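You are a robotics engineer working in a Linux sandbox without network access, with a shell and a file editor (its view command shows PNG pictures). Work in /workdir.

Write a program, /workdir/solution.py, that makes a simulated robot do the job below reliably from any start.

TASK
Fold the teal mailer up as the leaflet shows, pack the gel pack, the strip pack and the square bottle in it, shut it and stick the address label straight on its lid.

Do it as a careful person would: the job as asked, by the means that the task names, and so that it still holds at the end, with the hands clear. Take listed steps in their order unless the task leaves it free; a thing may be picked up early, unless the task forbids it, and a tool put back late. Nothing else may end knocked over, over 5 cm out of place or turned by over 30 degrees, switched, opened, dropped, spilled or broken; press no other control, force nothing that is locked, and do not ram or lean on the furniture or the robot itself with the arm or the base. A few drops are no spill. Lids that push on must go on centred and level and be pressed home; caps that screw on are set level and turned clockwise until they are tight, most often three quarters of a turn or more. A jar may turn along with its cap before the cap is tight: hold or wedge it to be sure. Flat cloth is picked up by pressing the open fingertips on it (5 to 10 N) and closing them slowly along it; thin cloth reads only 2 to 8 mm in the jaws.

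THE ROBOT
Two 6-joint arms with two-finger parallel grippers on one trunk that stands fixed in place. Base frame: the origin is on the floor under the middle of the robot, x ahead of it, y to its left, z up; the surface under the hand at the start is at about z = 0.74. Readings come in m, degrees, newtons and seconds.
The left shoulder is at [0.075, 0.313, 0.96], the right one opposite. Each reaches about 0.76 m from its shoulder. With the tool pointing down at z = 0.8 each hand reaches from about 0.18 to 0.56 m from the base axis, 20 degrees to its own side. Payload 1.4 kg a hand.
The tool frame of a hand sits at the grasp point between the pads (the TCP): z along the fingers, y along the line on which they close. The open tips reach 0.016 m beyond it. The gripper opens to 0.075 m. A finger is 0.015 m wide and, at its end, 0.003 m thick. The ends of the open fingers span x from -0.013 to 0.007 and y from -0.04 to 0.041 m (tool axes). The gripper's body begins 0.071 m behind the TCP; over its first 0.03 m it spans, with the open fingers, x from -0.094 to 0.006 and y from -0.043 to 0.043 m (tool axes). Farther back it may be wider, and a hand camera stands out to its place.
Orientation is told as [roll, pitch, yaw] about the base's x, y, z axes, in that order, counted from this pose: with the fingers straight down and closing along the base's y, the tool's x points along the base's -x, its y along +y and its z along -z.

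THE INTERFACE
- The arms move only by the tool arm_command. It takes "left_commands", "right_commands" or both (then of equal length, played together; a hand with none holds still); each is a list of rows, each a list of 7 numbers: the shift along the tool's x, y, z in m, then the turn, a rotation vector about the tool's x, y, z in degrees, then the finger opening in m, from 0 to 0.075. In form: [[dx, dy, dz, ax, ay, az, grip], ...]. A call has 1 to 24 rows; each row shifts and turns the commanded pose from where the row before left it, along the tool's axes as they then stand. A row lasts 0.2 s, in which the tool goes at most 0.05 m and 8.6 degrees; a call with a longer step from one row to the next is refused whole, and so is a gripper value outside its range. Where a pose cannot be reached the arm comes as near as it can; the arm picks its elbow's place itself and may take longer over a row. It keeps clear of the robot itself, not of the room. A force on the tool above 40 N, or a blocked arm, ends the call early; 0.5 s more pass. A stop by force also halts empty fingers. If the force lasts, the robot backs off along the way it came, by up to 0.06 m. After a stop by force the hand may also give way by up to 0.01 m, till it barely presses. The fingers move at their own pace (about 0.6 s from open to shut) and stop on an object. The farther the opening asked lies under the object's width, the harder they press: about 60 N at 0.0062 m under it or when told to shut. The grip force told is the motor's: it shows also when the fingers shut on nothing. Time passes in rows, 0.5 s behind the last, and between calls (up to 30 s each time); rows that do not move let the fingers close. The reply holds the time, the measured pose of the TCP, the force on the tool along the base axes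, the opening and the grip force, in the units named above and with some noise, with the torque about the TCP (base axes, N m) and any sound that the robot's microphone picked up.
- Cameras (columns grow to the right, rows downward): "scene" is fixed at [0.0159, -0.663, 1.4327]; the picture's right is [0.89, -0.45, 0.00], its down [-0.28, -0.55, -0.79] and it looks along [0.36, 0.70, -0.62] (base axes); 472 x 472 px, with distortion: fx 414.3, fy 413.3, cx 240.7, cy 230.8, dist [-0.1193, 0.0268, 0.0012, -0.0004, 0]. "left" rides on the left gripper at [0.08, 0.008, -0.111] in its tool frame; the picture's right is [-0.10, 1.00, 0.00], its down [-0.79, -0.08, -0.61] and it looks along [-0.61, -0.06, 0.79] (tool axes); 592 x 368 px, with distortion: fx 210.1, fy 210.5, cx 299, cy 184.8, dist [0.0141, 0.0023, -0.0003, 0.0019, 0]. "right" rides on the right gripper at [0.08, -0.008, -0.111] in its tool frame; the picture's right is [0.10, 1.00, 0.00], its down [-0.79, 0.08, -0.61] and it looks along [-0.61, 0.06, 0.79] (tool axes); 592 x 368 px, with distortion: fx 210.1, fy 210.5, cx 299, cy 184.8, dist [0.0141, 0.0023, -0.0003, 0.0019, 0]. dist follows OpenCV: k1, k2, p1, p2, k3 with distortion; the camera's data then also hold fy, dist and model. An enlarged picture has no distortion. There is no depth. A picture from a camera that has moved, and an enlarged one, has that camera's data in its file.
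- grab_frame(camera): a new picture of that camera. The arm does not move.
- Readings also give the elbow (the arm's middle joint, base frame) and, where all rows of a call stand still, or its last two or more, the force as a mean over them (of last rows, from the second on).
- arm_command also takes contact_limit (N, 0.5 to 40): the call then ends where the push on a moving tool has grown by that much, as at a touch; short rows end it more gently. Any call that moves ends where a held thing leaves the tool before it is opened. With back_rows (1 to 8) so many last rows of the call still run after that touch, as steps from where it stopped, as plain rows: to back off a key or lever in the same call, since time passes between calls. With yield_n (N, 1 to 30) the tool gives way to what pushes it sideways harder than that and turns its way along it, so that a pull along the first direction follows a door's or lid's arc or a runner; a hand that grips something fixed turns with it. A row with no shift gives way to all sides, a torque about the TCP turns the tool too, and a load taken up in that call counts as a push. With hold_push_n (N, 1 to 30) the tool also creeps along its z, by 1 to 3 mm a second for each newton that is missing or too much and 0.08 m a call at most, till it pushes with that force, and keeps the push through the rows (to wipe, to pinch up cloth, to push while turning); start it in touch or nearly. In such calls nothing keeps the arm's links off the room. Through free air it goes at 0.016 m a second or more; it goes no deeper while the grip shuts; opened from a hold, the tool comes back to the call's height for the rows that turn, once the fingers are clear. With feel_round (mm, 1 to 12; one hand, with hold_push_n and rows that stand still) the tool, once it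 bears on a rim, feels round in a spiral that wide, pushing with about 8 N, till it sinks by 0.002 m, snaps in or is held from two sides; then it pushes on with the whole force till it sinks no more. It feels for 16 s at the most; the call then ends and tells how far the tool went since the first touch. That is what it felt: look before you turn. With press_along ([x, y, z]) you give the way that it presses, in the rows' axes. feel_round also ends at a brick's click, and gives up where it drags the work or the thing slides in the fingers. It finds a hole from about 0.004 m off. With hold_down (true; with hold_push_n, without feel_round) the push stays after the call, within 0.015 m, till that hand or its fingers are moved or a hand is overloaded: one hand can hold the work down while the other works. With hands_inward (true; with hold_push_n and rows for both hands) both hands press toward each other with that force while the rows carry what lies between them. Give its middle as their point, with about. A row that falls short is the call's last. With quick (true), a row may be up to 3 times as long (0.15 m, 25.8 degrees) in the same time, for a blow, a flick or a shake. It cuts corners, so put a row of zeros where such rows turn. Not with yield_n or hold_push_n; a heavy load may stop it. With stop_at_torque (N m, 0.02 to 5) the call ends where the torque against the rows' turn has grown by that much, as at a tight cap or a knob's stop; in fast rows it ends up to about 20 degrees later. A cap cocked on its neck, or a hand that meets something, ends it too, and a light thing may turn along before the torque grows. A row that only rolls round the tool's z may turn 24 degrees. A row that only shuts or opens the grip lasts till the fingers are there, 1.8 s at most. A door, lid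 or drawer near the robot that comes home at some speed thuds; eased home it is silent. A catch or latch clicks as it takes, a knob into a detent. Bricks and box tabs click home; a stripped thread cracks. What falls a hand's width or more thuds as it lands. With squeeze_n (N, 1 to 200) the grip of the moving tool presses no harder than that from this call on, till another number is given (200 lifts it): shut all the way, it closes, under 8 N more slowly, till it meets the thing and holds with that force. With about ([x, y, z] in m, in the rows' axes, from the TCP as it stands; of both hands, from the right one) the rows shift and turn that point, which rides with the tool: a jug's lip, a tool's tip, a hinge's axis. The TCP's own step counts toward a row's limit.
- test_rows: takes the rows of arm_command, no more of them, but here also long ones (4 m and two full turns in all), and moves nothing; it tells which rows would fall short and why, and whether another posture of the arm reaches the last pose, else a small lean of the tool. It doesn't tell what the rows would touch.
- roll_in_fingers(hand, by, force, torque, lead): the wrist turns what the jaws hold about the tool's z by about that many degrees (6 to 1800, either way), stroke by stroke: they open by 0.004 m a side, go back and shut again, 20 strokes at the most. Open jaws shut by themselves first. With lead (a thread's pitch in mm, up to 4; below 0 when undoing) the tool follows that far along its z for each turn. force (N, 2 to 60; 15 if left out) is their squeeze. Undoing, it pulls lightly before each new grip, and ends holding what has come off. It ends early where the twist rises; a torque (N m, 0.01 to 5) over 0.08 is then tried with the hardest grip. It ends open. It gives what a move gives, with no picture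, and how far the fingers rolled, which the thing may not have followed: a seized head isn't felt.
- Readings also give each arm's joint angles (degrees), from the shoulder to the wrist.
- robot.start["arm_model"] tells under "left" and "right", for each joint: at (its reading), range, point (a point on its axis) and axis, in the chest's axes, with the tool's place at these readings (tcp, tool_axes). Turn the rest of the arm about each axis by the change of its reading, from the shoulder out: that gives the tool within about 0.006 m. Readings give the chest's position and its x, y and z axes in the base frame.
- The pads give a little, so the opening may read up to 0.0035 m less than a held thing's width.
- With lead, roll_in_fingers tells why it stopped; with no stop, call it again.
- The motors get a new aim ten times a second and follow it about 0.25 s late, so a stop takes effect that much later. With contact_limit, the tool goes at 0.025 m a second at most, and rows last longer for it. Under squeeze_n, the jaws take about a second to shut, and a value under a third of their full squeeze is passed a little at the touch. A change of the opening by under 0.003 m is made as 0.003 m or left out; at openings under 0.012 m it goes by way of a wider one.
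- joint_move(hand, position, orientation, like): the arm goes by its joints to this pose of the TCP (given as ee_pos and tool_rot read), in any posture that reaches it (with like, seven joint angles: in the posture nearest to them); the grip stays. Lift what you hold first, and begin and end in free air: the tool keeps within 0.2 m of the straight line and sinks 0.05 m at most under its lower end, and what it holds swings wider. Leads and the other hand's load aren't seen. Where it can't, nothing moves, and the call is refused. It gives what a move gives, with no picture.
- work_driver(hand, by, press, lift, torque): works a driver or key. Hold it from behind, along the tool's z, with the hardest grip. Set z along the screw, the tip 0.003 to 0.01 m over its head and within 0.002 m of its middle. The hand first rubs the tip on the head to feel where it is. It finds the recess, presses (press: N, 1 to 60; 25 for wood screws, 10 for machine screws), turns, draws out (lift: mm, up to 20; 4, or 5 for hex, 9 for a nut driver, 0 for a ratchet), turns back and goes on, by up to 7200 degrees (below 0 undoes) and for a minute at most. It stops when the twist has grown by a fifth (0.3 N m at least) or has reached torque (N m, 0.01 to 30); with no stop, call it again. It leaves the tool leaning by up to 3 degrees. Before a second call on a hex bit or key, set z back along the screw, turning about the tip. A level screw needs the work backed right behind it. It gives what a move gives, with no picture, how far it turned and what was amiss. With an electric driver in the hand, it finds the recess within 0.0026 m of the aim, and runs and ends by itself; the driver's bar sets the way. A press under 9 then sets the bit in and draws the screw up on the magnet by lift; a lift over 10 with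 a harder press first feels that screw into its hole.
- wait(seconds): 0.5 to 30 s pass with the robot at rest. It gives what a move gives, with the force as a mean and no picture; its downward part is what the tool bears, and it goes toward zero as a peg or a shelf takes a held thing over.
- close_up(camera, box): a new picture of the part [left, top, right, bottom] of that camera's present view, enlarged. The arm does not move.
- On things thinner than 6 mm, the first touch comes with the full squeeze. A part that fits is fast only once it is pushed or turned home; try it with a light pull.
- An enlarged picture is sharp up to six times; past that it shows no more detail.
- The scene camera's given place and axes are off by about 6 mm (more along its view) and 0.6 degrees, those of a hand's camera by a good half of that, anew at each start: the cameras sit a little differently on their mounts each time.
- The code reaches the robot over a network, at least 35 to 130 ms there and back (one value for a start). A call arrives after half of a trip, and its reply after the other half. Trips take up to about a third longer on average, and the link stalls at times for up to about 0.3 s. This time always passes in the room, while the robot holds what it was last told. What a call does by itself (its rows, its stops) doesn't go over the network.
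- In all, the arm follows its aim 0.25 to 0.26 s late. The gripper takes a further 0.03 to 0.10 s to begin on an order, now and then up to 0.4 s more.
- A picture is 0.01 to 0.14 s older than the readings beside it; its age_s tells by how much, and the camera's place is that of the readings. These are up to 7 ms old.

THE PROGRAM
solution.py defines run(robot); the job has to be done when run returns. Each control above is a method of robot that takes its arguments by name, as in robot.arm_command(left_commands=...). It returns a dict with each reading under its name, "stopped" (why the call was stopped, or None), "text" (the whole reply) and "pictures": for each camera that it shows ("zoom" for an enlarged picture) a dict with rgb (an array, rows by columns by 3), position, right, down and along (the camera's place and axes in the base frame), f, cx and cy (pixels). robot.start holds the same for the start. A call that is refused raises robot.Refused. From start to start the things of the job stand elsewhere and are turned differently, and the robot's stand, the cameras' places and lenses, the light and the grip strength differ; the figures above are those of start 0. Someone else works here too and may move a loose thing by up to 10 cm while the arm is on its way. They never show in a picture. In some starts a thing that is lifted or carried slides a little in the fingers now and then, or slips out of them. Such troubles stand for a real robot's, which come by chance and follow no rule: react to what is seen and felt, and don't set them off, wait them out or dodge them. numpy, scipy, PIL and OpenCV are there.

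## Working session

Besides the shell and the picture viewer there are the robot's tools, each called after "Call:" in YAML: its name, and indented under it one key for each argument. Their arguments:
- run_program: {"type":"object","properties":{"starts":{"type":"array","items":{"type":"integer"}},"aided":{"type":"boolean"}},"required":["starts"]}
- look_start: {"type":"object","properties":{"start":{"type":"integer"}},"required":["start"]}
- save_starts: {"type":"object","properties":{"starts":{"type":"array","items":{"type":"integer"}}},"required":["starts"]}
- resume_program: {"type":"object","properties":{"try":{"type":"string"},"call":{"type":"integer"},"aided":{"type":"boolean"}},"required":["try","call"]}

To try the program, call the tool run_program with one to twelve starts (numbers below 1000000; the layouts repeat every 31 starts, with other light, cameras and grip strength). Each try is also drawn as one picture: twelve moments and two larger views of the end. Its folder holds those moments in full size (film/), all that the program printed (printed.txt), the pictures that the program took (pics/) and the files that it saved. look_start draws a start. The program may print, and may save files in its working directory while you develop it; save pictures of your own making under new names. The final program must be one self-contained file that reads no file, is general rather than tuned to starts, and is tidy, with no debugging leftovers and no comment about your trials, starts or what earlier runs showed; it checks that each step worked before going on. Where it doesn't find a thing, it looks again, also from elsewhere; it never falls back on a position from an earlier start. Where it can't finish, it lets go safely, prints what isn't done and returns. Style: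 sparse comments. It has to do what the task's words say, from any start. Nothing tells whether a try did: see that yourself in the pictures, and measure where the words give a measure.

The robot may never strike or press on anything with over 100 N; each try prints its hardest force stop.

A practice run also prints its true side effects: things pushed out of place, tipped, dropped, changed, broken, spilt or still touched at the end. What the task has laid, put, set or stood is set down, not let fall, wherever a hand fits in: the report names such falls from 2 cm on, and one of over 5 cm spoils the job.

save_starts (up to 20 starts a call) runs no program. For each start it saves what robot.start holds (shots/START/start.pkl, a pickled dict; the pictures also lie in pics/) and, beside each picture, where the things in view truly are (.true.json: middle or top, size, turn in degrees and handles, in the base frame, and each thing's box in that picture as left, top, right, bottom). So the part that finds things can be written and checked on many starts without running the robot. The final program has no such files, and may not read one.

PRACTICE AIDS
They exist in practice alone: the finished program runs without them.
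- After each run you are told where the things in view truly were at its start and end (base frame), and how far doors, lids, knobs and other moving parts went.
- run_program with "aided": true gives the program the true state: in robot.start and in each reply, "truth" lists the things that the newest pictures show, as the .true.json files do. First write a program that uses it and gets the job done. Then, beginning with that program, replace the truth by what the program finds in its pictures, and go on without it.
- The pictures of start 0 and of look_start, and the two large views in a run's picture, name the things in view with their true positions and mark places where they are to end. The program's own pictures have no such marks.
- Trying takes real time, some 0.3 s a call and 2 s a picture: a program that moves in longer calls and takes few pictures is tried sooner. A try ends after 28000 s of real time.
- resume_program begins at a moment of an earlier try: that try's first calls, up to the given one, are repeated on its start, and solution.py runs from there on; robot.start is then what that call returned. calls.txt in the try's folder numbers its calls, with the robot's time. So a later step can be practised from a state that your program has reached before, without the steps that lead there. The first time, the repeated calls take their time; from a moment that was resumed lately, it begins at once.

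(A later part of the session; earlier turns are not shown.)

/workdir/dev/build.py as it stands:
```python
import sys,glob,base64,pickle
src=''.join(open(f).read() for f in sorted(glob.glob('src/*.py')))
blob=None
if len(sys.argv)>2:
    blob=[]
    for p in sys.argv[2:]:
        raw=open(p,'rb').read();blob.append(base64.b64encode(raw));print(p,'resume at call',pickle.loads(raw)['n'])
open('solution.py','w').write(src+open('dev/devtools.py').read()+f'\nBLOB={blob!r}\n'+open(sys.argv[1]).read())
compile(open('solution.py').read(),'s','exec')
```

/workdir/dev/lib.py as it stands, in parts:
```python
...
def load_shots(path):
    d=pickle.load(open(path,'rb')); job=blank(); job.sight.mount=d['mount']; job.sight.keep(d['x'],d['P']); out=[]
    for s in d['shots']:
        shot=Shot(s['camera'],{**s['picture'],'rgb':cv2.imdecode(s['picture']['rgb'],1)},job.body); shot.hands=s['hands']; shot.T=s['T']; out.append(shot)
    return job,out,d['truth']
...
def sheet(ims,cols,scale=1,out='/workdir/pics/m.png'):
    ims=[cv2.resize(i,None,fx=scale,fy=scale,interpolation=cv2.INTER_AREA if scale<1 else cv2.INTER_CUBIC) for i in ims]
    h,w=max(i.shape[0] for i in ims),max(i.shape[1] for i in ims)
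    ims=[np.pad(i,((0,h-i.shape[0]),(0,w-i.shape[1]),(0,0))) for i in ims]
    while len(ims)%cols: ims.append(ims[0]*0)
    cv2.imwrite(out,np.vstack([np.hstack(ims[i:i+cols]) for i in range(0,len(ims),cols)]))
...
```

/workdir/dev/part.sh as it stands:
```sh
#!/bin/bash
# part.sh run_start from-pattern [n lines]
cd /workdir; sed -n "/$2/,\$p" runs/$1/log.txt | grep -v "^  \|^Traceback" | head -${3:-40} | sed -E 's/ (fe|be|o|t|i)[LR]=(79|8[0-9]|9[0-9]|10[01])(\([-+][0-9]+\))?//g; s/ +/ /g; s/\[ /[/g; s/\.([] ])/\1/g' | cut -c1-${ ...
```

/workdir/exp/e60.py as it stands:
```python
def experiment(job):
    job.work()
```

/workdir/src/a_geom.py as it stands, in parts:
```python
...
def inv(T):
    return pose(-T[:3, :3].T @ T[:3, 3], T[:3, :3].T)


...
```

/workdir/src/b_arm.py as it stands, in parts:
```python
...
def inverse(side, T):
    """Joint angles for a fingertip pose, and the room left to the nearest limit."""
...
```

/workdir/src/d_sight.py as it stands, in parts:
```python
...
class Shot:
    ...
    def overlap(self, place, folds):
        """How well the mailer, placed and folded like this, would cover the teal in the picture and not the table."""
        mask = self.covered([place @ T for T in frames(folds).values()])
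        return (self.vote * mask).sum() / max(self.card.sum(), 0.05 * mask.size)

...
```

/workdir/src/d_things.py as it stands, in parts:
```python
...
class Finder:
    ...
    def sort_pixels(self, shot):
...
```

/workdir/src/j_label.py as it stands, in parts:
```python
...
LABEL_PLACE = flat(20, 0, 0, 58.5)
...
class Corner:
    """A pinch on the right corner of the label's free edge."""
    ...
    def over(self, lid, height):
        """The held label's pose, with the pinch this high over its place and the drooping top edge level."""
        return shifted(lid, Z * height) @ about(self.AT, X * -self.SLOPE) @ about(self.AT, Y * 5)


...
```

View /workdir/pics/m.png

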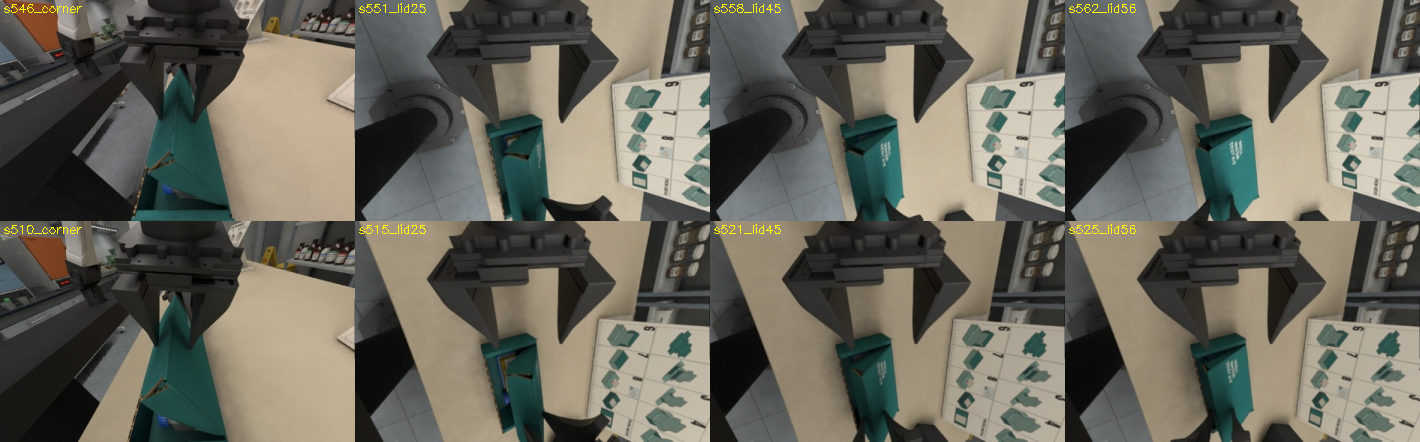

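```bash
cd /workdir; W=170 dev/part.sh 120_start55 "prised" 24; echo; W=190 dev/part.sh 120_start52 "\] ear 1 1" 45 | grep -v "look\|plan\|route" ; ls runs/120_start52/*.jpg | tail -8; ls runs/120_start55/*.jpg runs/120_start55/shots* | tail -14
```

```text
[570] prised 15 [-0.4 0.6 0 ] 1.32 {'name': 'label feeder', 'centre': [0.406, -0.402, 0.777], 'size': [0.12, 0.118, 0.075], 'yaw': -109.0, 'tilt': 0, 'foot_top_z': [0.74,
[572] peeled [0.421, 0.005, 0.741] -72.0 t0 wL=103 lid=92 flap=88 front=90 back=91 | r at [382 -203.4 204.2] goal [382.3 -203.5 205.2] F [-2.4 -1 2.3] w 0.3
[574] plan viewing [24 2 173 95 19] [23 208 250 50 50 20] 0.0 
[576] box 0.57 [0.7 -3.8 -0.3] -0.03
[576] plan viewing [-90 10 150 70 25] [41 183 192 50 50 18] 0.01 
[578] box 0.7 [-0.1 -1.9 -0.8] -0.3
[578] label 0 0.42 [-0.6 -4.6 -0.5 3.9 -1.1 4.5 3.8 -4.5]
[578] label -15 0.27 [-2.6 -7 -1.2 1.5 -1.3 5.9 4.4 -5 ]
[578] label 15 0.32 [2.9 -6.1 -1.9 7.1 -1.1 -2.7 -0.8 0.3]
[578] label -30 0.18 [-5.1 -9.7 -1.7 0.4 1.6 4.5 2.1 -3.6]
[578] label 30 0.25 [3.6 -0.8 2.5 4 6.2 3.2 -5.4 4.6]
[581] missed address label 0.2
[588] missed address label 0.33
[588] Traceback (most recent call last):
<run_path>.Failure: the address label is not to be seen

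[594] real 2106.0 cpu 61.21

[198] ear 1 1 42
[201] kink 2.64 2.75 ?
[204] kink 2.08 2.49 ?
[207] SAVED ears1
[214] kink 4.44 4.65 86
[217] kink 1.4 1.89 88
[221] lifted [0.39, 0.114, 0.799] -70.0 t21 wL=-1 beL=-1 oR=1 back=71 feR=77 oL=1 | r at [195.7 -2.3 7.9] goal [194 -0.9 11 ] F [-1.3 1 -0.1] w 0.0
[225] kink 7.26 7.67 83
[228] kink 3.69 4.55 85
[231] kink 1.68 2.77 86
[234] kink -1.08 0.34 88
[235] under [0.378, 0.112, 0.742] -70.0 t0 wL=-1 iR=11 tR=12 beL=-1 oR=5 lid=5 beR=41 feR=77 oL=1 back=88 | r at [196.7 -0.7 7.3] goal [194.9 1.4 10.9] F [-1.4 1 -0.1] w 0.0
[238] follow 40 -9.95 1.89 r at [137.2 -5.2 60.8] goal [147.8 -0.9 58.9] F [-2.1 1.7 -1.8] w 42.2
[239] strip 0.83 0.8 4
[243] kink -2.62 -1.28 90
[247] lifted [0.378, 0.11, 0.814] -69.0 t21 wL=-2 beL=-1 tR=47 iR=1 oR=1 back=70 feR=77 oL=1 | r at [193.2 -2.6 7.8] goal [194 -0.9 11 ] F [-0.4 0.5 0.6] w 0.0
[251] kink 4.36 5.16 86
[254] kink 2.46 3.47 87
[257] kink -0.12 0.97 89
[258] under [0.368, 0.107, 0.742] -70.0 t0 wL=-1 iR=1 tR=47 beL=-1 oR=1 beR=42 lid=3 feR=77 oL=1 back=89 | r at [190.9 -0.7 7.7] goal [191.9 1.3 11 ] F [-0.3 0.6 0.6] w 0.0
[261] follow 40 -2.08 1.46 r at [143.6 -3.5 56.2] goal [147.8 -0.9 58.9] F [-1.2 0.7 -0.9] w 42.2
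[262] strip 0.87 0.83 0
[266] kink -0.37 0.74 89
[270] lifted [0.369, 0.104, 0.83] -70.0 t21 wL=-2 beL=-1 tR=48 oR=1 iR=1 back=70 oL=1 feR=77 | r at [194.8 -2.2 6.7] goal [194 -0.9 11 ] F [-0.8 0.3 0 ] w 0.0
[274] kink 4.56 4.96 ?
[277] kink 4.41 4.8 ?
runs/120_start52/s150_held.jpg
runs/120_start52/s158_over.jpg
runs/120_start52/s221_lifted.jpg
runs/120_start52/s235_under.jpg
runs/120_start52/s247_lifted.jpg
runs/120_start52/s258_under.jpg
runs/120_start52/s270_lifted.jpg
runs/120_start52/s287_under.jpg
runs/120_start55/shots_413_inside.pkl
runs/120_start55/shots_541_watch.pkl
runs/120_start55/shots_543_watch.pkl
runs/120_start55/shots_545_feeder.pkl
runs/120_start55/shots_550_watch.pkl
runs/120_start55/shots_552_watch.pkl
runs/120_start55/shots_555_feeder.pkl
runs/120_start55/shots_560_watch.pkl
runs/120_start55/shots_562_watch.pkl
runs/120_start55/shots_565_feeder.pkl
runs/120_start55/shots_576_watch.pkl
runs/120_start55/shots_578_watch.pkl
runs/120_start55/shots_581_feeder.pkl
runs/120_start55/shots_588_lost.pkl
```

```bash
cd /workdir; cat > /tmp/v.py <<'EOF'
exec(open('/workdir/dev/lib.py').read())
ims=[]
for f in ('576','578'):
    job,shots,truth=load_shots(f'/workdir/runs/120_start55/shots_{f}_watch.pkl')
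    s=shots[0]; job.finder.sort_pixels(s)
    ims.append(np.ascontiguousarray(s.rgb[...,::-1]).astype('u1'))
    print([t for t in (truth.values() if isinstance(truth,dict) else truth) if 'address' in str(t)[:40]])
ims+=[cv2.imread(f'/workdir/runs/120_start52/{n}.jpg') for n in ('s221_lifted','s235_under','s258_under')]
h=300
cv2.imwrite('/workdir/pics/m.png',np.vstack([np.hstack([cv2.resize(i,(480,300)) for i in r]) for r in (ims[:2]+[cv2.imread('/workdir/runs/120_start55/s572_peeled.jpg')],ims[2:])]))
EOF
rm -f pics/m.png; python3 /tmp/v.py; sed -n '/def sort_pixels/,/^    def [a-z_]*(/p' src/d_things.py
```

```text
[{'name': 'address label', 'centre': [0.422, -0.016, 0.885], 'size': [0.092, 0.092, 0.0], 'yaw': -61.0, 'tilt': 56, 'foot_top_z': [0.845, 0.925]}]
[{'name': 'address label', 'centre': [0.422, -0.016, 0.885], 'size': [0.092, 0.092, 0.0], 'yaw': -61.0, 'tilt': 56, 'foot_top_z': [0.845, 0.925]}]
    def sort_pixels(self, shot):
        shot.T = self.sight.camera_of(shot, self.sight.x)
        shot.masked = self.sight.hand_mask(shot, 9)
        rgb = cv2.blur(shot.rgb, (3, 3)) + 6
        uv = np.mgrid[4:rgb.shape[1]:8, 4:rgb.shape[0]:8].reshape(2, -1).T
        (x, y, _), (r, g, b) = shot.on_level(uv, TABLE).T, rgb[uv[:, 1], uv[:, 0]].T
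        bare = (shot.rays(uv)[:, 2] < 0) & (abs(x - 500) < 150) & (abs(y) < 550) & (r > 1.1 * b) & (b > 0.55 * r) & (g > 80)
        if bare.sum() > 150 or shot.camera not in self.tints and bare.any():
            self.tints[shot.camera] = np.median(np.c_[r, g, b][bare], 0)
        r, g, b = cv2.split(np.log(rgb / self.tints.get(shot.camera, (190, 175, 150))).astype('f4'))
        table = (abs(b - r) < 0.11) & (abs(b - g) < 0.11) & (g > -0.8)
        teal = (g - r > 0.45) & (b - g < 0.38)
        shot.kinds = {'table': morph(table, cv2.MORPH_OPEN, 5), 'thing': morph(morph(~(table | teal), cv2.MORPH_CLOSE, 3), cv2.MORPH_OPEN, 5),
                      'blue': (b - g > 0.38) & (b - r > 0.55), 'yellow': g - b > 0.2, 'dark': (g < -0.7) & ~teal,
                      'white': morph(morph((b - r > 0.11) & (g - r < 0.3) & (g > -0.3), cv2.MORPH_OPEN, 3),
                                     cv2.MORPH_CLOSE, 9)}
        shot.kinds.update({'not card': ~teal, 'not card or blue': ~teal & (b - r < 0.4)})

    def from_above(self, shots, height, *kinds):
```

View /workdir/pics/m.png

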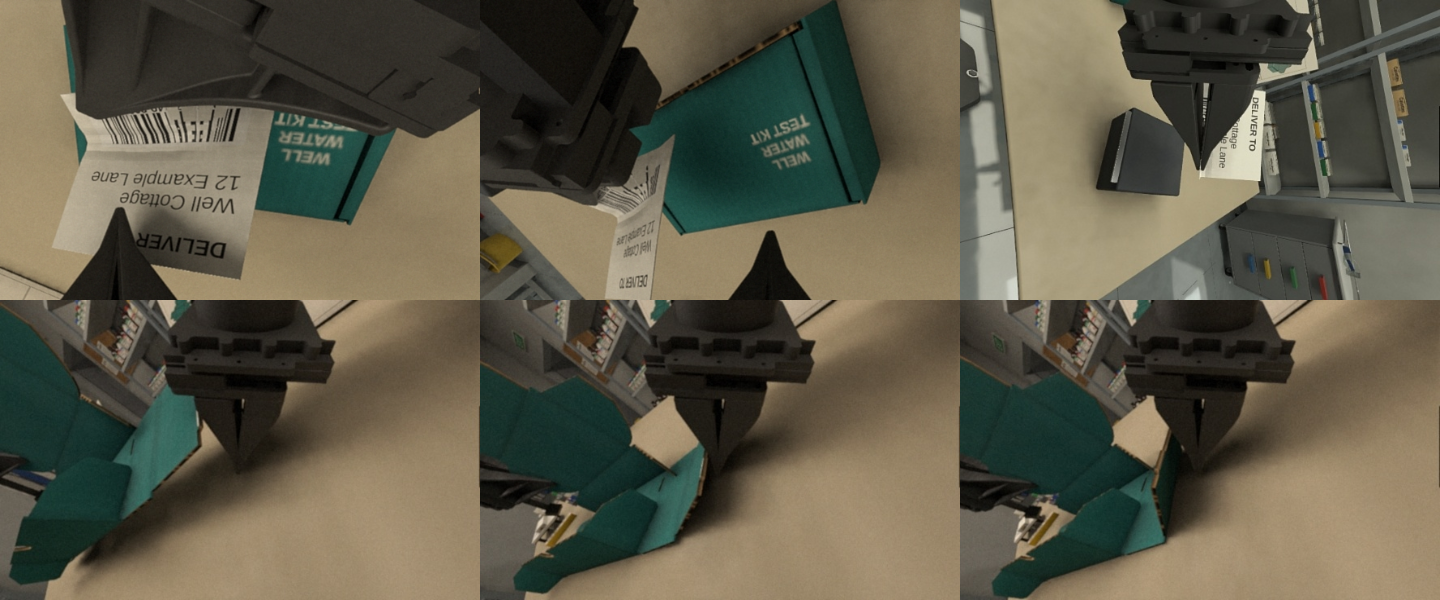

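```bash
cd /workdir; sed -n '570,576p' runs/120_start55/calls.txt | cut -c1-250; grep -h "^\[57[2-4]\]" runs/120_start55/log.txt | cut -c1-250; grep -h "plan labelling" runs/120_start55/log.txt; echo; W=190 dev/part.sh 120_start52 "\] ear 1 -1" 22; for d in runs/120_* runs/097_*; do echo -n "$(basename $d): "; grep -h "\] ear " $d/log.txt | awk '{printf "%s ", $5}'; grep -h "follow 150" $d/log.txt | awk '{printf "(%s) ", $4}'; echo; done
```

```text
570 904.4 s arm_command
571 908.0 s arm_command
572 908.2 s grab_frame
573 913.7 s arm_command
574 916.1 s arm_command
575 922.0 s arm_command
576 922.1 s close_up
[572] peeled [0.421, 0.005, 0.741] -72.0 t0 tL=93 oL=90 feL=90 iL=87 beL=90 wL=103 lid=92 flap=88 front=90 feR=90 tR=90 back=91 | r at [ 382.  -203.4  204.2] goal [ 382.3 -203.5  205.2] F [-2.4 -1.   2.3] w 0.3
[574] plan viewing [ 24.   2. 173.  95.  19.] [ 23. 208. 250.  50.  50.  20.] 0.0 
[545] plan labelling [ -1. -22.  38.   8.] [ 6. 52. 30. 11. 50. 24.] 0.01 
[555] plan labelling [ -1. -24.  34.   4.] [ 6. 50. 32. 12. 50. 50.] 0.0 
[565] plan labelling [ -1. -22.  38.] [ 6. 51. 39. 18. 50. 50.] 0.0 

[181] ear 1 -1 77
[184] look 0.62 [0 0] err [10.8 5.3 0 ] -1.2 feR=77(+8) feL=-22(-9) front=90(-5) back=77(-2)
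[184] kink 2.56 3.12 77
[187] look 0.62 [0 0] err [10.6 4.1 0 ] -2.0 feR=77(+8) feL=-22(-9) front=90(-5) back=78(-2)
[187] kink 1.44 2.2 78
[187] plan sweeping [30 -9 181 -3 136] [11 28 153 12 7 50] 0.0 
[194] follow 150 3.17 5.0 r at [97.3 57.7 19.7] goal [67.3 34.8 22 ] F [-8.6 2.6 -0.8] w 0.0
[195] follow 150 3.2 5.0 r at [97.1 57.5 19.7] goal [67.3 34.8 22 ] F [-8.3 1.1 0.5] w 0.0
[198] ear 1 1 42
[201] look 0.56 [0 0] err [12.5 6.3 0 ] -1.3 feR=77(+8) feL=-22(-9) front=90(-5) beR=42(+43) wL=5(-5) back=76(+11)
[201] kink 2.64 2.75 ?
[204] look 0.55 [0 0] err [11.6 5.9 0 ] -1.0 feR=77(+8) feL=-22(-9) front=90(-5) beR=42(+43) wL=5(-5) back=76(+10) lid=3(+1)
[204] kink 2.08 2.49 ?
[204] plan pushing [71 1 15 131] [6 70 36 50 16 50] 0.0 
[207] SAVED ears1
[207] plan rolling [29 388 105 -77] [21 36 91 12 5 50] 0.0 
[214] look 0.65 [0 0] err [13.3 6.8 0 ] -1.6 feR=77(+8) feL=-22(-9) front=93(+5) beR=42(+43) back=86(-1) lid=4(+2)
[214] kink 4.44 4.65 86
[217] look 0.66 [0 0] err [13.2 6.9 0 ] -1.6 feR=77(+8) feL=-22(-9) front=93(+6) beR=42(+43) back=88(-1) lid=3(+1)
[217] kink 1.4 1.89 88
[217] plan rolling [-1 37] [29 36 99 9 5 50] 0.07 
[221] lifted [0.39, 0.114, 0.799] -70.0 t21 wL=-1 beL=-1 oR=1 back=71 feR=77 oL=1 | r at [195.7 -2.3 7.9] goal [194 -0.9 11 ] F [-1.3 1 -0.1] w 0.0
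120_start48: 81 88 91 86 (0.87) (-0.79) (-1.61) (-1.25) (3.58) (1.18) (0.67) (0.08) 
120_start50: 82 87 79 87 (1.36) (-1.05) (-0.54) (-0.61) (3.92) (2.77) (1.53) (-1.17) 
120_start52: 77 42 (-0.78) (-1.36) (3.17) (3.2) 
120_start53: 81 86 91 87 (0.4) (-0.29) (-0.0) (-0.14) (4.71) (1.68) (-1.72) (-0.66) 
120_start55: 81 89 86 88 (-0.41) (-0.75) (-2.04) (-1.72) (5.41) (4.05) (-0.61) (-0.78) 
120_start57: 84 86 96 85 (1.25) (-1.44) (0.07) (-0.22) (9.3) (1.96) (0.94) (1.16) 
120_start59: 84 86 82 86 (0.85) (-1.41) (0.07) (0.09) (6.82) (3.79) (1.21) (0.32) 
120_start61: 82 85 84 85 (0.1) (-0.47) (-0.8) (-0.25) (7.5) (4.15) (0.59) (0.53) 
120_start64: 81 88 92 86 (-0.25) (-0.92) (-1.15) (-0.56) (5.86) (1.9) (0.6) (0.36) 
120_start65: 81 84 89 87 (3.0) (0.73) (2.06) (0.82) (6.73) (3.19) (1.93) (-0.88) 
120_start66: 82 87 95 85 (1.12) (-0.12) (-0.25) (-0.74) (5.33) (0.8) (1.25) (0.2) 
120_start69: 82 85 89 87 (-0.04) (-0.56) (0.48) (0.79) (3.77) (1.4) (0.22) (0.29) 
097_start62: 82 88 95 85 (1.06) (-0.8) (1.09) (-2.58) (6.1) (1.43) (-0.72) (-1.04) 
097_start63: 80 86 (-1.17) (-0.17) (-0.29) (0.37) 
097_start67: 83 88 91 85 (0.57) (-0.96) (-0.89) (-0.58) (4.51) (1.54) (0.31) (-0.2) 
097_start68: 81 85 (1.46) (-0.13) (-1.13) (-0.25) 
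097_start71: 81 88 76 85 (-0.28) (-0.53) (-0.39) (-1.57) (7.67) (5.47) (1.46) (0.77) 
097_start72: 84 86 90 86 (0.96) (-2.69) (1.25) (-0.1) (6.67) (2.63) (1.72) (0.07) 
097_start74: 82 88 94 86 (1.64) (-0.08) (1.19) (-1.67) (7.22) (0.9) (-0.28) (-0.35) 
097_start76: 83 86 96 86 (1.57) (-0.73) (0.86) (0.29) (7.56) (0.19) (-0.95) (0.26) 
097_start77: 83 87 93 85 (0.77) (-0.67) (-0.81) (-0.39) (6.66) (-0.23) (0.86) (-0.08) 
097_start87: 81 85 91 85 (1.35) (-1.1) (0.24) (0.12) (6.34) (1.64) (0.33) (0.91) 
097_start89: 82 87 96 86 (1.65) (-0.53) (1.5) (0.57) (8.69) (0.19) (-0.7) (-0.23) 
097_start91: 84 88 86 86 (1.34) (-0.69) (-0.3) (-0.13) (7.34) (3.74) (0.18) (0.26) 
```

```bash
cd /workdir; cat src/e_job.py | sed -n '1,175p'
```

```text
# ---------------------------------------------------------------- planning moves

def hand(p, yaw, lean=0.0, toward=None):
    """Fingertips at p, the sloping side of the fingers toward yaw, the tips leaning toward a bearing."""
    toward = yaw if toward is None else toward
    return pose(p, turn(vec(sin(toward), -cos(toward), 0) * lean) @ turn(Z * yaw) @ DOWN)


def sided(s, T):
    """A hand's pose in the mailer's frame, mirrored where s is -1."""
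    return np.diag([s, 1, 1, 1]) @ T @ np.diag([1, s, 1, 1])


def backed(T, d):
    return T @ pose((0, 0, -d))


def in_reach(arm, T):
    """The pose, drawn toward the shoulder as far as the arm needs."""
    inward = unit((vec(60, 300 * arm.side, 0) - T[:3, 3]) * (1, 1, 0))
    return next((E for d in range(0, 200, 8) if arm.room(E := shifted(T, inward * d)) > 6), T)


def joint_line(arm, A, B):
    a, b = inverse(arm.side, A)[0], inverse(arm.side, B)[0]
    n = int(max(np.linalg.norm(A[:3, 3] - B[:3, 3]) / 28, abs(a - b).max() / 12)) + 1
    swept = [forward(arm.side, a + t * (b - a)) for t in np.arange(1, n) / n]
    straight = [pose(p, T) for p, T in zip(np.linspace(A[:3, 3], B[:3, 3], n + 1)[1:], swept)]
    return (straight if all(arm.room(T) > 1 for T in straight) else swept) + [B]


class Mover:
    # The room wanted: to joint limits, the table, the trunk, things from casing and fingers, and the other arm.
    ROOM = vec(6, 12, 20, 12, 5, 20)
    edge = 0.0

    def __init__(self, robot):
        self.robot = robot
        self.body = Body(robot)
        self.left, self.right = self.body.left, self.body.right
        self.sight = Sight(robot, self.body)
        self.finder = Finder(self.sight)
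        self.places, self.things, self.cards = {}, {}, {}

    def other(self, arm):
        return self.left if arm is self.right else self.right

    def go(self, arm, *path, **options):
        return self.body.move({arm: list(path)}, **options)

    def rest_pose(self, arm):
        return hand((300, 290 * arm.side, 940), -45 * arm.side, 25)

    def way(self, v, s=1):
        return self.sight.place[:3, :3] @ (vec(*v) * (s, 1, 1))

    def card(self, changes):
        """Points on each panel after these changes to the folds and the place."""
        folds = {**self.sight.folds, **changes}
        place = folds.pop('place', self.sight.place)
        key = tuple(folds.values())
        if key not in self.cards:
            if len(self.cards) > 300:
                self.cards.clear()
            self.cards[key] = {name: apply(T, POINTS[name]) for name, T in frames(folds).items()}
        return {name: apply(place, points) for name, points in self.cards[key].items()}

    def obstacles(self, changes):
        return {name: p[p[:, 2] > TABLE + 8] for name, p in {**self.card(changes), **self.things}.items()}

    def crowding(self, changes):
        """How far the mailer would fall short of room to the things, the trunk and the table's edge."""
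        card = np.vstack(list(self.card(changes).values()))[::3]
        gaps = [cKDTree(points).query(card, distance_upper_bound=60)[0].min() for points in self.things.values()]
        gaps += [card[:, 0].min() - 150, apply(changes['place'], block((-70, 70), (-54, 54), (0,)))[:, 0].min() - self.edge + 15]
        return np.maximum(0, 1 - np.array(gaps) / 25)

    def postures(self, arm, aim=None):
        """Where the arm is and, if it pushes, where it is commanded to be."""
        aim = aim or Aim(arm.goal, arm.grip, arm.push)
        poses = [aim.T] + ([bent(arm.side, aim.T, aim.push)] if np.linalg.norm(aim.push) > 3 else [])
        return [Posture(arm.side, T, aim.grip) for T in poses]

    def room(self, scenes):
        """The room of each hand in each scene (arm -> aim); an arm that is left out stays where it is."""
        present, found = {arm: self.postures(arm) for arm in (self.left, self.right)}, []
        for scene in scenes:
            placed = {**present, **{arm: self.postures(arm, aim) for arm, aim in scene.items()}}
            apart = min(a.gap(b) for a in placed[self.left] for b in placed[self.right])
            parts = self.obstacles({k: v for aim in scene.values() for k, v in aim.folds.items()})
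            for arm, aim in scene.items():
                me = placed[arm][0]
                firm, soft = (np.vstack([NOTHING] + [p for name, p in parts.items() if (name in aim.touch) == touched])
                              for touched in (False, True))
                casing, finger = hand_gaps(aim.T, aim.grip, NOTHING if aim.holds_on else firm)
                casing = min(casing, hand_gaps(aim.T, aim.grip, NOTHING if aim.holds_on else soft)[0])
                found.append((min(arm.room(p.T) for p in placed[arm]), me.table_gap(),
                              min(p.trunk_gap() for p in placed[arm]),
                              min(casing, me.link_gap(firm), me.link_gap(soft)), finger, apart))
        return np.array(found)

    def wants(self, scenes):
        """How far the scenes fall short of the room wanted."""
        flips = 0
        for arm in (self.left, self.right):
            joints = [inverse(arm.side, scene[arm].T)[0][5] for scene in scenes if arm in scene]
            flips += (abs(np.diff(joints)) > 170).sum()
        moved = [self.crowding(aim.folds) for scene in scenes for aim in scene.values() if 'place' in aim.folds]
        return np.r_[np.ravel(moved), np.maximum(0, 1 - self.room(scenes) / self.ROOM).ravel(), 10.0 * flips]

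    def plan(self, make, usual, spread, choices=((),), brush=12, strict=True):
        """Values near the usual ones, after one of the choices, for which the scenes from make have room."""
        def cost(choice, values):
            return np.square(self.wants(make(*choice, *values))).sum()

        found = []
        for choice in sorted(choices, key=lambda choice: cost(choice, usual)):
            values = search(lambda values: self.wants(make(*choice, *values)), usual, spread)
            found.append((cost(choice, values), (*choice, *values)))
            if found[-1][0] < 0.3:
                break
        best = min(found)[1]
        least = self.room(make(*best)).min(0)
        log('plan', make.__name__, np.round(best), least.round(), min(found)[0], why(self, make(*best)))
        if strict and (least < (0, -2, -5, -brush, -brush, -8)).any():
            raise NoRoom('the hands have no room')
        return best

    def plan_scenes(self, make, *ranges):
        return make(*self.plan(make, *ranges))

    def route(self, arm, T, grip):
        """A clear way from where the hand is to T."""
        A, best = arm.goal, (np.inf, None)
        for rise, out in [(0, 0)] + [(r, o) for o in (0, 70, 150) for r in (30, 70, 120, 180, 240)]:
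            tops = [pose((*E[:2, 3], max(E[2, 3], min(A[2, 3], T[2, 3]) + rise)), E) for E in (A, T)]
            tops = [shifted(E, (-out / 3, out * arm.side, 0)) for E in tops] if rise else []
            stops = [A, *tops, T]
            aims = [Aim(E, grip) for P, Q in zip(stops, stops[1:]) for E in joint_line(arm, P, Q)]
            cost = (rise + out) / 500 + 3 * np.square(self.wants([{arm: aim} for aim in aims])[:-7]).sum()
            if cost < best[0]:
                best = cost, aims
            if best[0] < 0.3 + rise / 500:
                break
        if best[0] > 2:
            log('route', arm.name, best[0], self.room([{arm: aim} for aim in best[1]]).min(0).round(), len(best[1]), why(self, [{arm: aim} for aim in best[1]]))
        return best[1]

    def travel(self, arm, aim, *then, **options):
        if arm.strayed:
            self.body.jump(arm, arm.at)
        return self.go(arm, *self.route(arm, aim.T, aim.grip), *then, **options)

    def park(self, arm):
        self.travel(arm, Aim(self.rest_pose(arm), arm.grip), speed=200)

    def overview(self, arms):
        """Pictures of the table from above, ending in the rest pose."""
        shots = []
        for x, z, lean in ((300, 1010, 0), (470, 1000, 18), (None, None, None)):
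            self.body.move({arm: [Aim(hand((x, 300 * arm.side, z), 0, lean) if x else self.rest_pose(arm), 0)]
                            for arm in arms}, speed=200, rest=1)
            shots += [self.sight.shoot(arm.name) for arm in arms]
        return shots

    def note_thing(self, name, place):
        self.places[name] = place
        if name == LABEL:
            self.things[name] = solid(place @ pose((0, 25, -FEEDER_TOP / 2)), (120, 143, FEEDER_TOP), 15)
        else:
            self.things[name] = solid(place @ pose(Z * SIZES[name][2] / 2), SIZES[name])

    def find(self, name, shots, near=None):
        """Looks for a thing in the pictures: on its side of the table, or at a place and then round about it."""
        x, y, _ = np.moveaxis(GRID, 2, 0)
```

```bash
cd /workdir; sed -n '/^def load_shots/,/^def /p' dev/lib.py; sed -n '/^class Spy/,/^def log/p;/^def keep_shots/,/^def /p' dev/devtools.py | cut -c1-200; cat > /tmp/v.py <<'EOF'
exec(open('/workdir/dev/lib.py').read())
np.set_printoptions(precision=2,suppress=True,linewidth=200)
for f in ('120_start55/shots_576','120_start66/shots_585'):
    job,shots,truth=load_shots(f'/workdir/runs/{f}_watch.pkl')
    B=inv(job.sight.place)
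    print(B@job.right.at); print((B@job.right.goal)[:3,3], job.right.width, inverse(-1,job.right.read))
EOF
python3 /tmp/v.py;  grep -h "plan labelling" runs/120_start66/log.txt
```

```text
def load_shots(path):
    d=pickle.load(open(path,'rb')); job=blank(); job.sight.mount=d['mount']; job.sight.keep(d['x'],d['P']); out=[]
    for s in d['shots']:
        shot=Shot(s['camera'],{**s['picture'],'rgb':cv2.imdecode(s['picture']['rgb'],1)},job.body); shot.hands=s['hands']; shot.T=s['T']; out.append(shot)
    return job,out,d['truth']
def paint(shot,*masks):
class Spy:
    def __init__(self, robot):
        self.r = robot; self.start = robot.start; self.Refused = robot.Refused; self.n = 0; self.base = 0; self.truth = {}; self.last = robot.start
        self.take(robot.start)
    def take(self, r):
        self.fresh = {t['name']: t for t in r.get('truth', [])}
        self.truth.update(self.fresh)
    def __getattr__(self, name):
        def call(**k):
            self.n += 1
            r = getattr(self.r, name)(**k)
            self.take(r)
            if 'clock' in r: self.last = r
            odd = [l for l in r['text'].split('\n') if not l.startswith(('left_', 'right_', 'chest', 'clock', 'right joints', 'left joints')) and 'times; it has' not in l and 'stops so far' not in l a
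            if (odd or r['stopped']) and name not in ('grab_frame',): log('   !', name, (r['stopped'] or '')[:70], [o[:150] for o in odd if not o.startswith('stopped')])
            return r
        return call
SPY = None
def log(*a):
def keep_shots(job, tag, shots):
    out = [dict(camera=s.camera, picture={**s.picture, 'rgb': cv2.imencode('.png', np.asarray(s.picture['rgb']))[1]}, hands=s.hands, T=s.T) for s in shots]
    pickle.dump(dict(shots=out, truth=dict(SPY.truth), x=job.sight.x, P=job.sight.P, mount=job.sight.mount), open(f'shots_{SPY.n:03d}_{tag}.pkl', 'wb'))
def label_truth(job):
[[   0.34   -0.92   -0.18  239.4 ]
 [  -0.86   -0.38    0.35 -218.11]
 [  -0.39    0.04   -0.92  196.24]
 [   0.      0.      0.      1.  ]]
[ 239.4  -218.11  196.24] 75.1 (array([ -4.36, -17.37, 125.07,  55.4 ,  18.7 ,  46.55]), np.float64(32.59810746081187))
[[   0.53   -0.82   -0.23  251.49]
 [  -0.74   -0.57    0.36 -157.49]
 [  -0.42   -0.02   -0.91  199.52]
 [   0.      0.      0.      1.  ]]
[ 251.49 -157.49  199.52] 75.1 (array([ -4.36, -17.37, 125.07,  55.4 ,  18.7 ,  46.55]), np.float64(32.59810746081187))
[564] plan labelling [ 1.  7. 34. 14.] [ 5. 48. 12. 10. 50. 50.] 0.23 
[574] plan labelling [ 1.  6. 35.  1.] [ 6. 49. 20. 50. 50. 50.] 0.0 
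[574] plan labelling [ 1.  6. 35.] [ 6. 49. 20. 50. 50. 50.] 0.0 
```

```bash
cd /workdir; cat > /tmp/v.py <<'EOF'
exec(open('/workdir/dev/lib.py').read())
np.set_printoptions(precision=2,suppress=True,linewidth=200)
ims=[]
for f,c in (('120_start55/shots_576',(-1,-22,38)),('120_start66/shots_585',(1,6,35))):
    job,shots,truth=load_shots(f'/workdir/runs/{f}_watch.pkl')
    s=shots[0]; B=inv(job.sight.place); print(type(s.hands), [type(h) for h in s.hands])
    h=s.hands['right'] if isinstance(s.hands,dict) else s.hands[1]
    T=h[0] if isinstance(h,(tuple,list)) else h
    print(B@T); co=Corner(*c); print(co.over(LABEL_PLACE,75)@co.local)
    ims.append(cv2.resize(np.ascontiguousarray(s.rgb[...,::-1]).astype('u1'),(592,368)))
ims+=[cv2.imread(f) for f in glob.glob('/workdir/runs/120_start55/s5*_reached*.jpg')+glob.glob('/workdir/runs/120_start55/s5*_peeled*.jpg')]
ims=[cv2.resize(i,(592,368)) for i in ims]
cv2.imwrite('/workdir/pics/m.png',np.vstack([np.hstack(ims[:2]),np.hstack(ims[2:4])]))
EOF
rm -f pics/m.png; sed -i '1a import glob' /tmp/v.py; python3 /tmp/v.py; grep -h "reached" runs/120_start55/log.txt | cut -c1-250
```

```text
<class 'dict'> [<class 'str'>, <class 'str'>]
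[[  0.94  -0.03   0.33  35.59]
 [ -0.31  -0.47   0.83 -28.38]
 [  0.13  -0.88  -0.45 136.65]
 [  0.     0.     0.     1.  ]]
[[  0.92  -0.09   0.37  53.  ]
 [ -0.37  -0.45   0.81 -31.  ]
 [  0.1   -0.89  -0.45 133.5 ]
 [  0.     0.     0.     1.  ]]
<class 'dict'> [<class 'str'>, <class 'str'>]
[[ -0.99   0.11  -0.11  51.74]
 [ -0.05   0.47   0.88 -32.89]
 [  0.15   0.88  -0.46 129.99]
 [  0.     0.     0.     1.  ]]
[[ -0.99   0.09  -0.1   53.  ]
 [ -0.05   0.45   0.89 -31.  ]
 [  0.12   0.89  -0.44 133.5 ]
 [  0.     0.     0.     1.  ]]
[568] reached [0.421, 0.005, 0.741] -72.0 t0 tL=93 oL=90 feL=90 iL=87 beL=90 wL=103 feR=90 tR=90 oR=90 iR=89 wR=103 lid=92 | r at [ 364.2 -224.2   77.9] goal [ 364.9 -226.3   78. ] F [ 4.3  2.1 -1.8] w 28.3
```

View /workdir/pics/m.png

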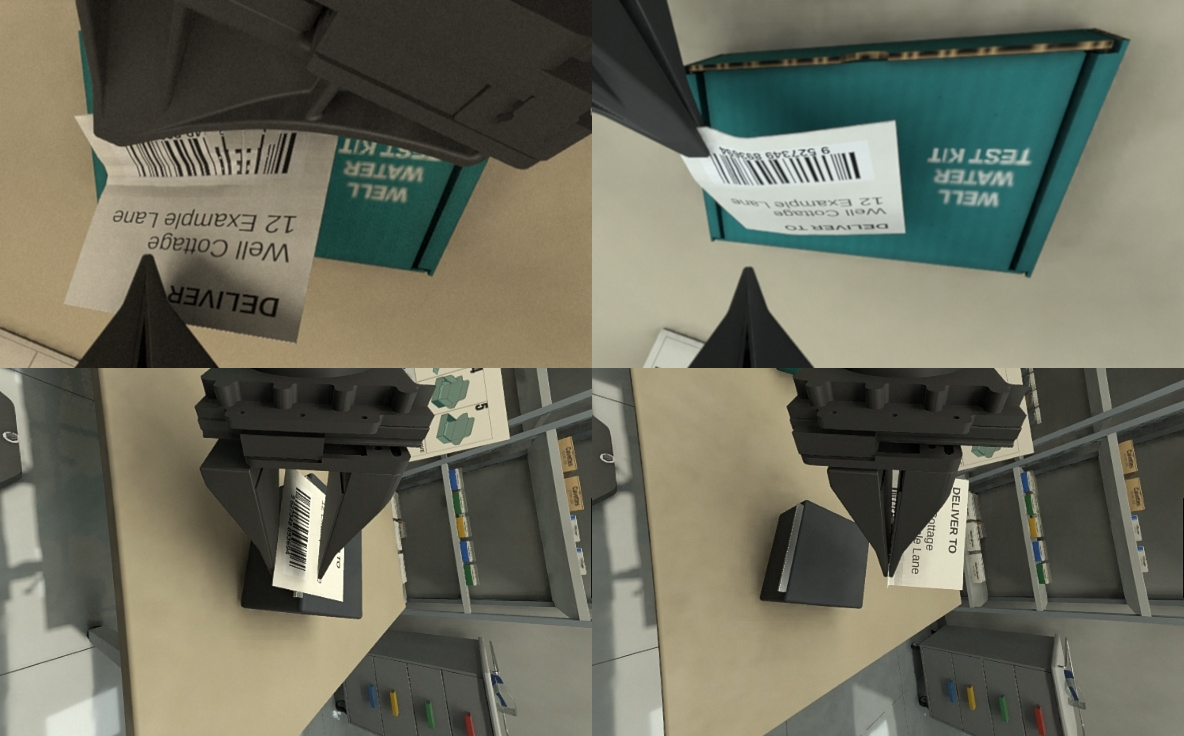

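```bash
cd /workdir; for k in $(seq 0 30); do echo -n "$k:$(grep -h 'plan labelling' /tmp/dry_$k.txt | sed -E 's/plan labelling \[([^]]*)\].*\] ([0-9.]+).*/\1/; s/ +/ /g; s/\.//g' | sed -n '1p;$p' | paste -s -d'>')| "; done; echo; grep -h "plan labelling" runs/09[4-9]*/log.txt runs/10[0-9]*/log.txt | grep "\[ *-1" | cut -c1-80; python3 dev/build.py exp/e60.py runs/120_start55/state_make_sure_shut.pkl runs/120_start50/state_wings.pkl runs/120_start53/state_wings.pkl runs/120_start52/state_fold_back.pkl; ls exp | tail -12; cat exp/e66.py | head -30
```

```text
0: 1 8 32 8> 1 5 32| 1:-1 -8 33 1>-1 -8 33| 2:-1 5 32 1>-1 5 32| 3:-1 5 32 1>-1 5 32| 4: 1 9 34 8> 1 9 34| 5:-1 5 32 1>-1 5 32| 6:-1 5 32 1>-1 5 32| 7: 1 8 32 8> 1 5 32| 8: 1 8 32 8> 1 5 32| 9:-1 5 32 1>-1 5 32| 10: -1 -10 31 1> -1 -10 31| 11: -1 -11 36 1> -1 -10 36| 12:-1 5 32 1>-1 5 32| 13: 1 8 32 8> 1 5 32| 14:-1 5 32 1>-1 5 32| 15: 1 9 32 6> 1 5 32| 16:-1 -4 31 1>-1 -4 31| 17:-1 5 32 1>-1 5 32| 18:-1 3 33 1>-1 3 33| 19:-1 5 32 1>-1 5 32| 20:-1 5 32 1>-1 5 32| 21:-1 5 32 1>-1 5 32| 22:-1 5 32 1>-1 5 32| 23:-1 5 32 1>-1 5 32| 24: -1 -20 41 5> -1 -21 39| 25: -1 -15 32 1> -1 -15 32| 26:-1 -1 32 1>-1 -1 32| 27:-1 5 32 1>-1 5 32| 28: 1 9 32 6> 1 5 32| 29:-1 5 32 1>-1 5 32| 30:-1 5 32 1>-1 5 32| 
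[573] plan labelling [ 1. 15. 30. 21.] [-11.  33. -34.  50.  50.  50.] 27.6 2r.r
[632] plan labelling [-1. -5. 27. 29.] [ 3. 64. 20. 50. 50. 50.] 0.27 2r.reach[-
[581] plan labelling [-1. -5. 27. 28.] [ 1. 63. 19. 50. 50. 50.] 0.66 2r.reach[-
[570] plan labelling [-1. -3. 32.  7.] [27. 61. 20. 50. 33. 50.] 0.0 
[580] plan labelling [-1.  5. 32.  1.] [24. 60. 26. 50. 50. 50.] 0.0 
[580] plan labelling [-1.  5. 32.] [25. 60. 24. 50. 50. 50.] 0.0 
[553] plan labelling [-1.  2. 32.  6.] [28. 60. 20. 50. 20. 50.] 0.0 
[563] plan labelling [-1.  5. 32.  1.] [21. 60. 26. 50. 28. 50.] 0.0 
[563] plan labelling [-1.  5. 32.] [21. 60. 25. 50. 28. 50.] 0.0 
[541] plan labelling [-1. -8. 32.  3.] [ 6. 62. 20. 50. 50. 50.] 0.0 
[623] plan labelling [-1.  5. 32.  1.] [11. 60. 23. 50. 50. 50.] 0.0 
[623] plan labelling [-1.  5. 32.  1.] [11. 60. 23. 50. 50. 50.] 0.0 
[623] plan labelling [-1.  5. 32.] [11. 60. 21. 50. 50. 50.] 0.0 
[596] plan labelling [-1. -3. 32.  6.] [10. 61. 20. 50.  5. 50.] 0.0 
[606] plan labelling [-1.  5. 32.  1.] [ 6. 60. 24. 50. 20. 50.] 0.0 
[606] plan labelling [-1.  5. 32.] [ 6. 60. 22. 50. 20. 50.] 0.0 
[528] plan labelling [ -1. -21.  32.   4.] [ 5. 53. 26. 17. 44. 21.] 0.01 
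[538] plan labelling [ -1. -26.  32.   0.] [ 5. 48. 32. 12. 38. 50.] 0.02 
[538] plan labelling [ -1. -26.  32.] [ 5. 48. 32. 12. 38. 50.] 0.01 
[557] plan labelling [-1.  3. 32.  4.] [17. 60. 20. 50. 50. 50.] 0.0 
[567] plan labelling [-1.  5. 32.  1.] [16. 60. 27. 50. 50. 50.] 0.0 
[567] plan labelling [-1.  5. 32.] [16. 60. 26. 50. 50. 50.] 0.0 
[658] plan labelling [-1.  5. 32.  1.] [32. 60. 17. 37. 31. 50.] 0.02 
[658] plan labelling [-1.  5. 32.  1.] [32. 60. 17. 37. 31. 50.] 0.02 
[658] plan labelling [-1. -2. 32.] [28. 61. 20. 37. 50. 50.] 0.0 
[32] plan labelling [ -1. -19.  32.   1.] [ 6. 54. 34. 22. 50. 50.] 0.0 
[32] plan labelling [ -1. -19.  32.   1.] [ 6. 54. 34. 22. 50. 50.] 0.0 
runs/120_start55/state_make_sure_shut.pkl resume at call 543
runs/120_start50/state_wings.pkl resume at call 520
runs/120_start53/state_wings.pkl resume at call 491
runs/120_start52/state_fold_back.pkl resume at call 162
e61.py
e62.py
e63.py
e64.py
e65.py
e66.py
e67.py
e68.py
e69.py
e7.py
e8.py
e9.py
def experiment(job):
    self = job; s = 1
    arm, holder = self.arm_at(s), self.arm_at(-s)
    self.sight.expect('front', 90, 4)
    there = {63: (415, 135, -82), 68: (463, 46, -80)}[START]
    if np.linalg.norm(there[:2] - self.sight.place[:2, 3]) > 25:
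        self.park(arm)
    def keep(tag):
        shots = [self.sight.zoom('scene', np.vstack(list(self.card({}).values())), 12), self.sight.shoot('right')]
        keep_shots(self, tag, shots); log(tag, err(self), state(self, holder), 'misfit', self.misfit[:3, 3])
    keep('before')
    self.carry(holder, flat(*there))
    keep('carried')
    place = self.sight.place
    for dy in (-6, -12, -18, -24, -18):
        self.go(holder, self.holding(place @ pose(Y * dy)), rest=1)
        keep(f'pull{dy}')
```

```bash
cd /workdir; sed -n '/^class Shot/,/^class Sight/p' src/d_sight.py; cat > /tmp/v.py <<'EOF'
exec(open('/workdir/dev/lib.py').read())
import glob
ims=[]
for d in sorted(glob.glob('/workdir/runs/120_*')):
    out=[]
    for k,f in enumerate(sorted(glob.glob(d+'/shots_*_ear.pkl'))):
        job,shots,truth=load_shots(f); s=shots[0]
        name=(('front ear','back ear')[k%2],(1,-1)[k//2])
        sc={a:s.overlap(job.sight.place,{**job.sight.folds,name:a}) for a in range(-20,125,10)}
        out.append(f"{max(sc,key=sc.get)}({sc[90]-max(sc[0],sc[20],sc[40]):.3f})")
        if d[-2:] in ('52','48'): ims.append(np.ascontiguousarray(s.rgb[...,::-1]).astype('u1'))
    print(d[-2:],*out)
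sheet(ims,3,0.7)
EOF
rm -f pics/m.png; python3 /tmp/v.py
```

```text
class Shot:
    def __init__(self, camera, picture, body):
        self.camera, self.picture = camera, picture
        self.rgb = np.asarray(picture['rgb'], 'f4')
        r, g, b = cv2.split(self.rgb)
        self.teal = g - r - np.maximum(0, b - g)
        self.light = (r + g + b) / 3
        self.card = (cv2.blur(self.teal, (3, 3)) > 0.2 * cv2.blur(g, (3, 3)) + 3).astype('f4')
        self.vote = self.card - ((r > 1.1 * b) & (self.light > 80))
        self.given = given_pose(picture)
        self.hands = {arm.name: (arm.read, arm.width) for arm in (body.left, body.right)}
        self.T = self.given

    def project(self, points, T=None):
        c = self.picture
        d = apply(inv(self.T if T is None else T), points)
        z = np.maximum(d[..., 2], 1)
        x, y = d[..., 0] / z, d[..., 1] / z
        k1, k2, p1, p2, _ = c.get('dist', [0] * 5)
        r2 = np.minimum(x * x + y * y, 3.5)
        g = 1 + k1 * r2 + k2 * r2 * r2
        return np.stack([c['f'] * (x * g + 2 * p1 * x * y + p2 * (r2 + 2 * np.minimum(x * x, 4))) + c['cx'],
                         c.get('fy', c['f']) * (y * g + p1 * (r2 + 2 * np.minimum(y * y, 4)) + 2 * p2 * x * y)
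                         + c['cy']], -1)

    def rays(self, uv):
        c = self.picture
        K = np.array([[c['f'], 0, c['cx']], [0, c.get('fy', c['f']), c['cy']], [0, 0, 1]])
        xy = cv2.undistortPoints(np.asarray(uv, float).reshape(-1, 1, 2), K, np.array(c.get('dist', [0.0] * 5)))[:, 0]
        return np.c_[xy, np.ones(len(xy))] @ self.T[:3, :3].T

    def on_level(self, uv, z):
        d = self.rays(uv)
        return self.T[:3, 3] + d * ((z - self.T[2, 3]) / d[:, 2:])

    def covered(self, placed):
        mask = np.zeros(self.teal.shape, 'u1')
        for name, T in zip(NAMES, placed):
            corners = apply(T, PANELS[name][3])
            if apply(inv(self.T), corners)[:, 2].min() > 20:
                cv2.fillConvexPoly(mask, np.round(self.project(corners)).astype('i4'), 1)
        return mask

    def overlap(self, place, folds):
        """How well the mailer, placed and folded like this, would cover the teal in the picture and not the table."""
        mask = self.covered([place @ T for T in frames(folds).values()])
        return (self.vote * mask).sum() / max(self.card.sum(), 0.05 * mask.size)

    def within(self, uv, border=4):
        h, w = self.teal.shape
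        return (uv[..., 0] > border) & (uv[..., 0] < w - border) & (uv[..., 1] > border) & (uv[..., 1] < h - border)


def through_card(eye, points, placed, own):
    """Which points are hidden from the eye by another panel."""
    hidden = np.zeros(len(points), bool)
    for k, name in enumerate(NAMES):
        back = inv(placed[k])
        e, p = apply(back, eye), apply(back, points)
        t = (HALF - e[2]) / (p[:, 2] - e[2] + 1e-9)
        hit = e[:2] + t[:, None] * (p - e)[:, :2]
        corners = PANELS[name][3][:, :2]
        along = unit(np.roll(corners, -1, 0) - corners)
        normal = np.c_[along[:, 1], -along[:, 0]]
        inside = (hit @ normal.T - (corners * normal).sum(1)).max(1) < 2
        hidden |= inside & (t > 0) & (t < 1) & (own != k)
    return hidden


class Sight:
48 -10(0.000) 70(0.006) 0(0.000) 50(0.001)
50 -10(0.000) 60(0.004) -10(0.000) 60(0.005)
52 -20(-0.001) 70(0.006)
53 -10(0.000) 60(0.006) 0(0.000) 40(0.000)
55 -10(0.000) 60(0.005) -10(0.000) 60(0.004)
57 0(0.000) 60(0.006) 0(0.000) 50(0.001)
59 -10(0.000) 50(0.003) -10(0.000) 60(0.004)
61 -10(0.000) 60(0.003) -10(0.000) 60(0.004)
64 -10(-0.000) 60(0.005) 0(0.000) 50(0.002)
65 -10(0.000) 70(0.008) 0(0.000) 50(0.002)
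66 -10(-0.000) 60(0.006) 0(0.000) 50(0.001)
69 0(-0.001) 60(0.005) -10(0.000) 50(0.001)
```

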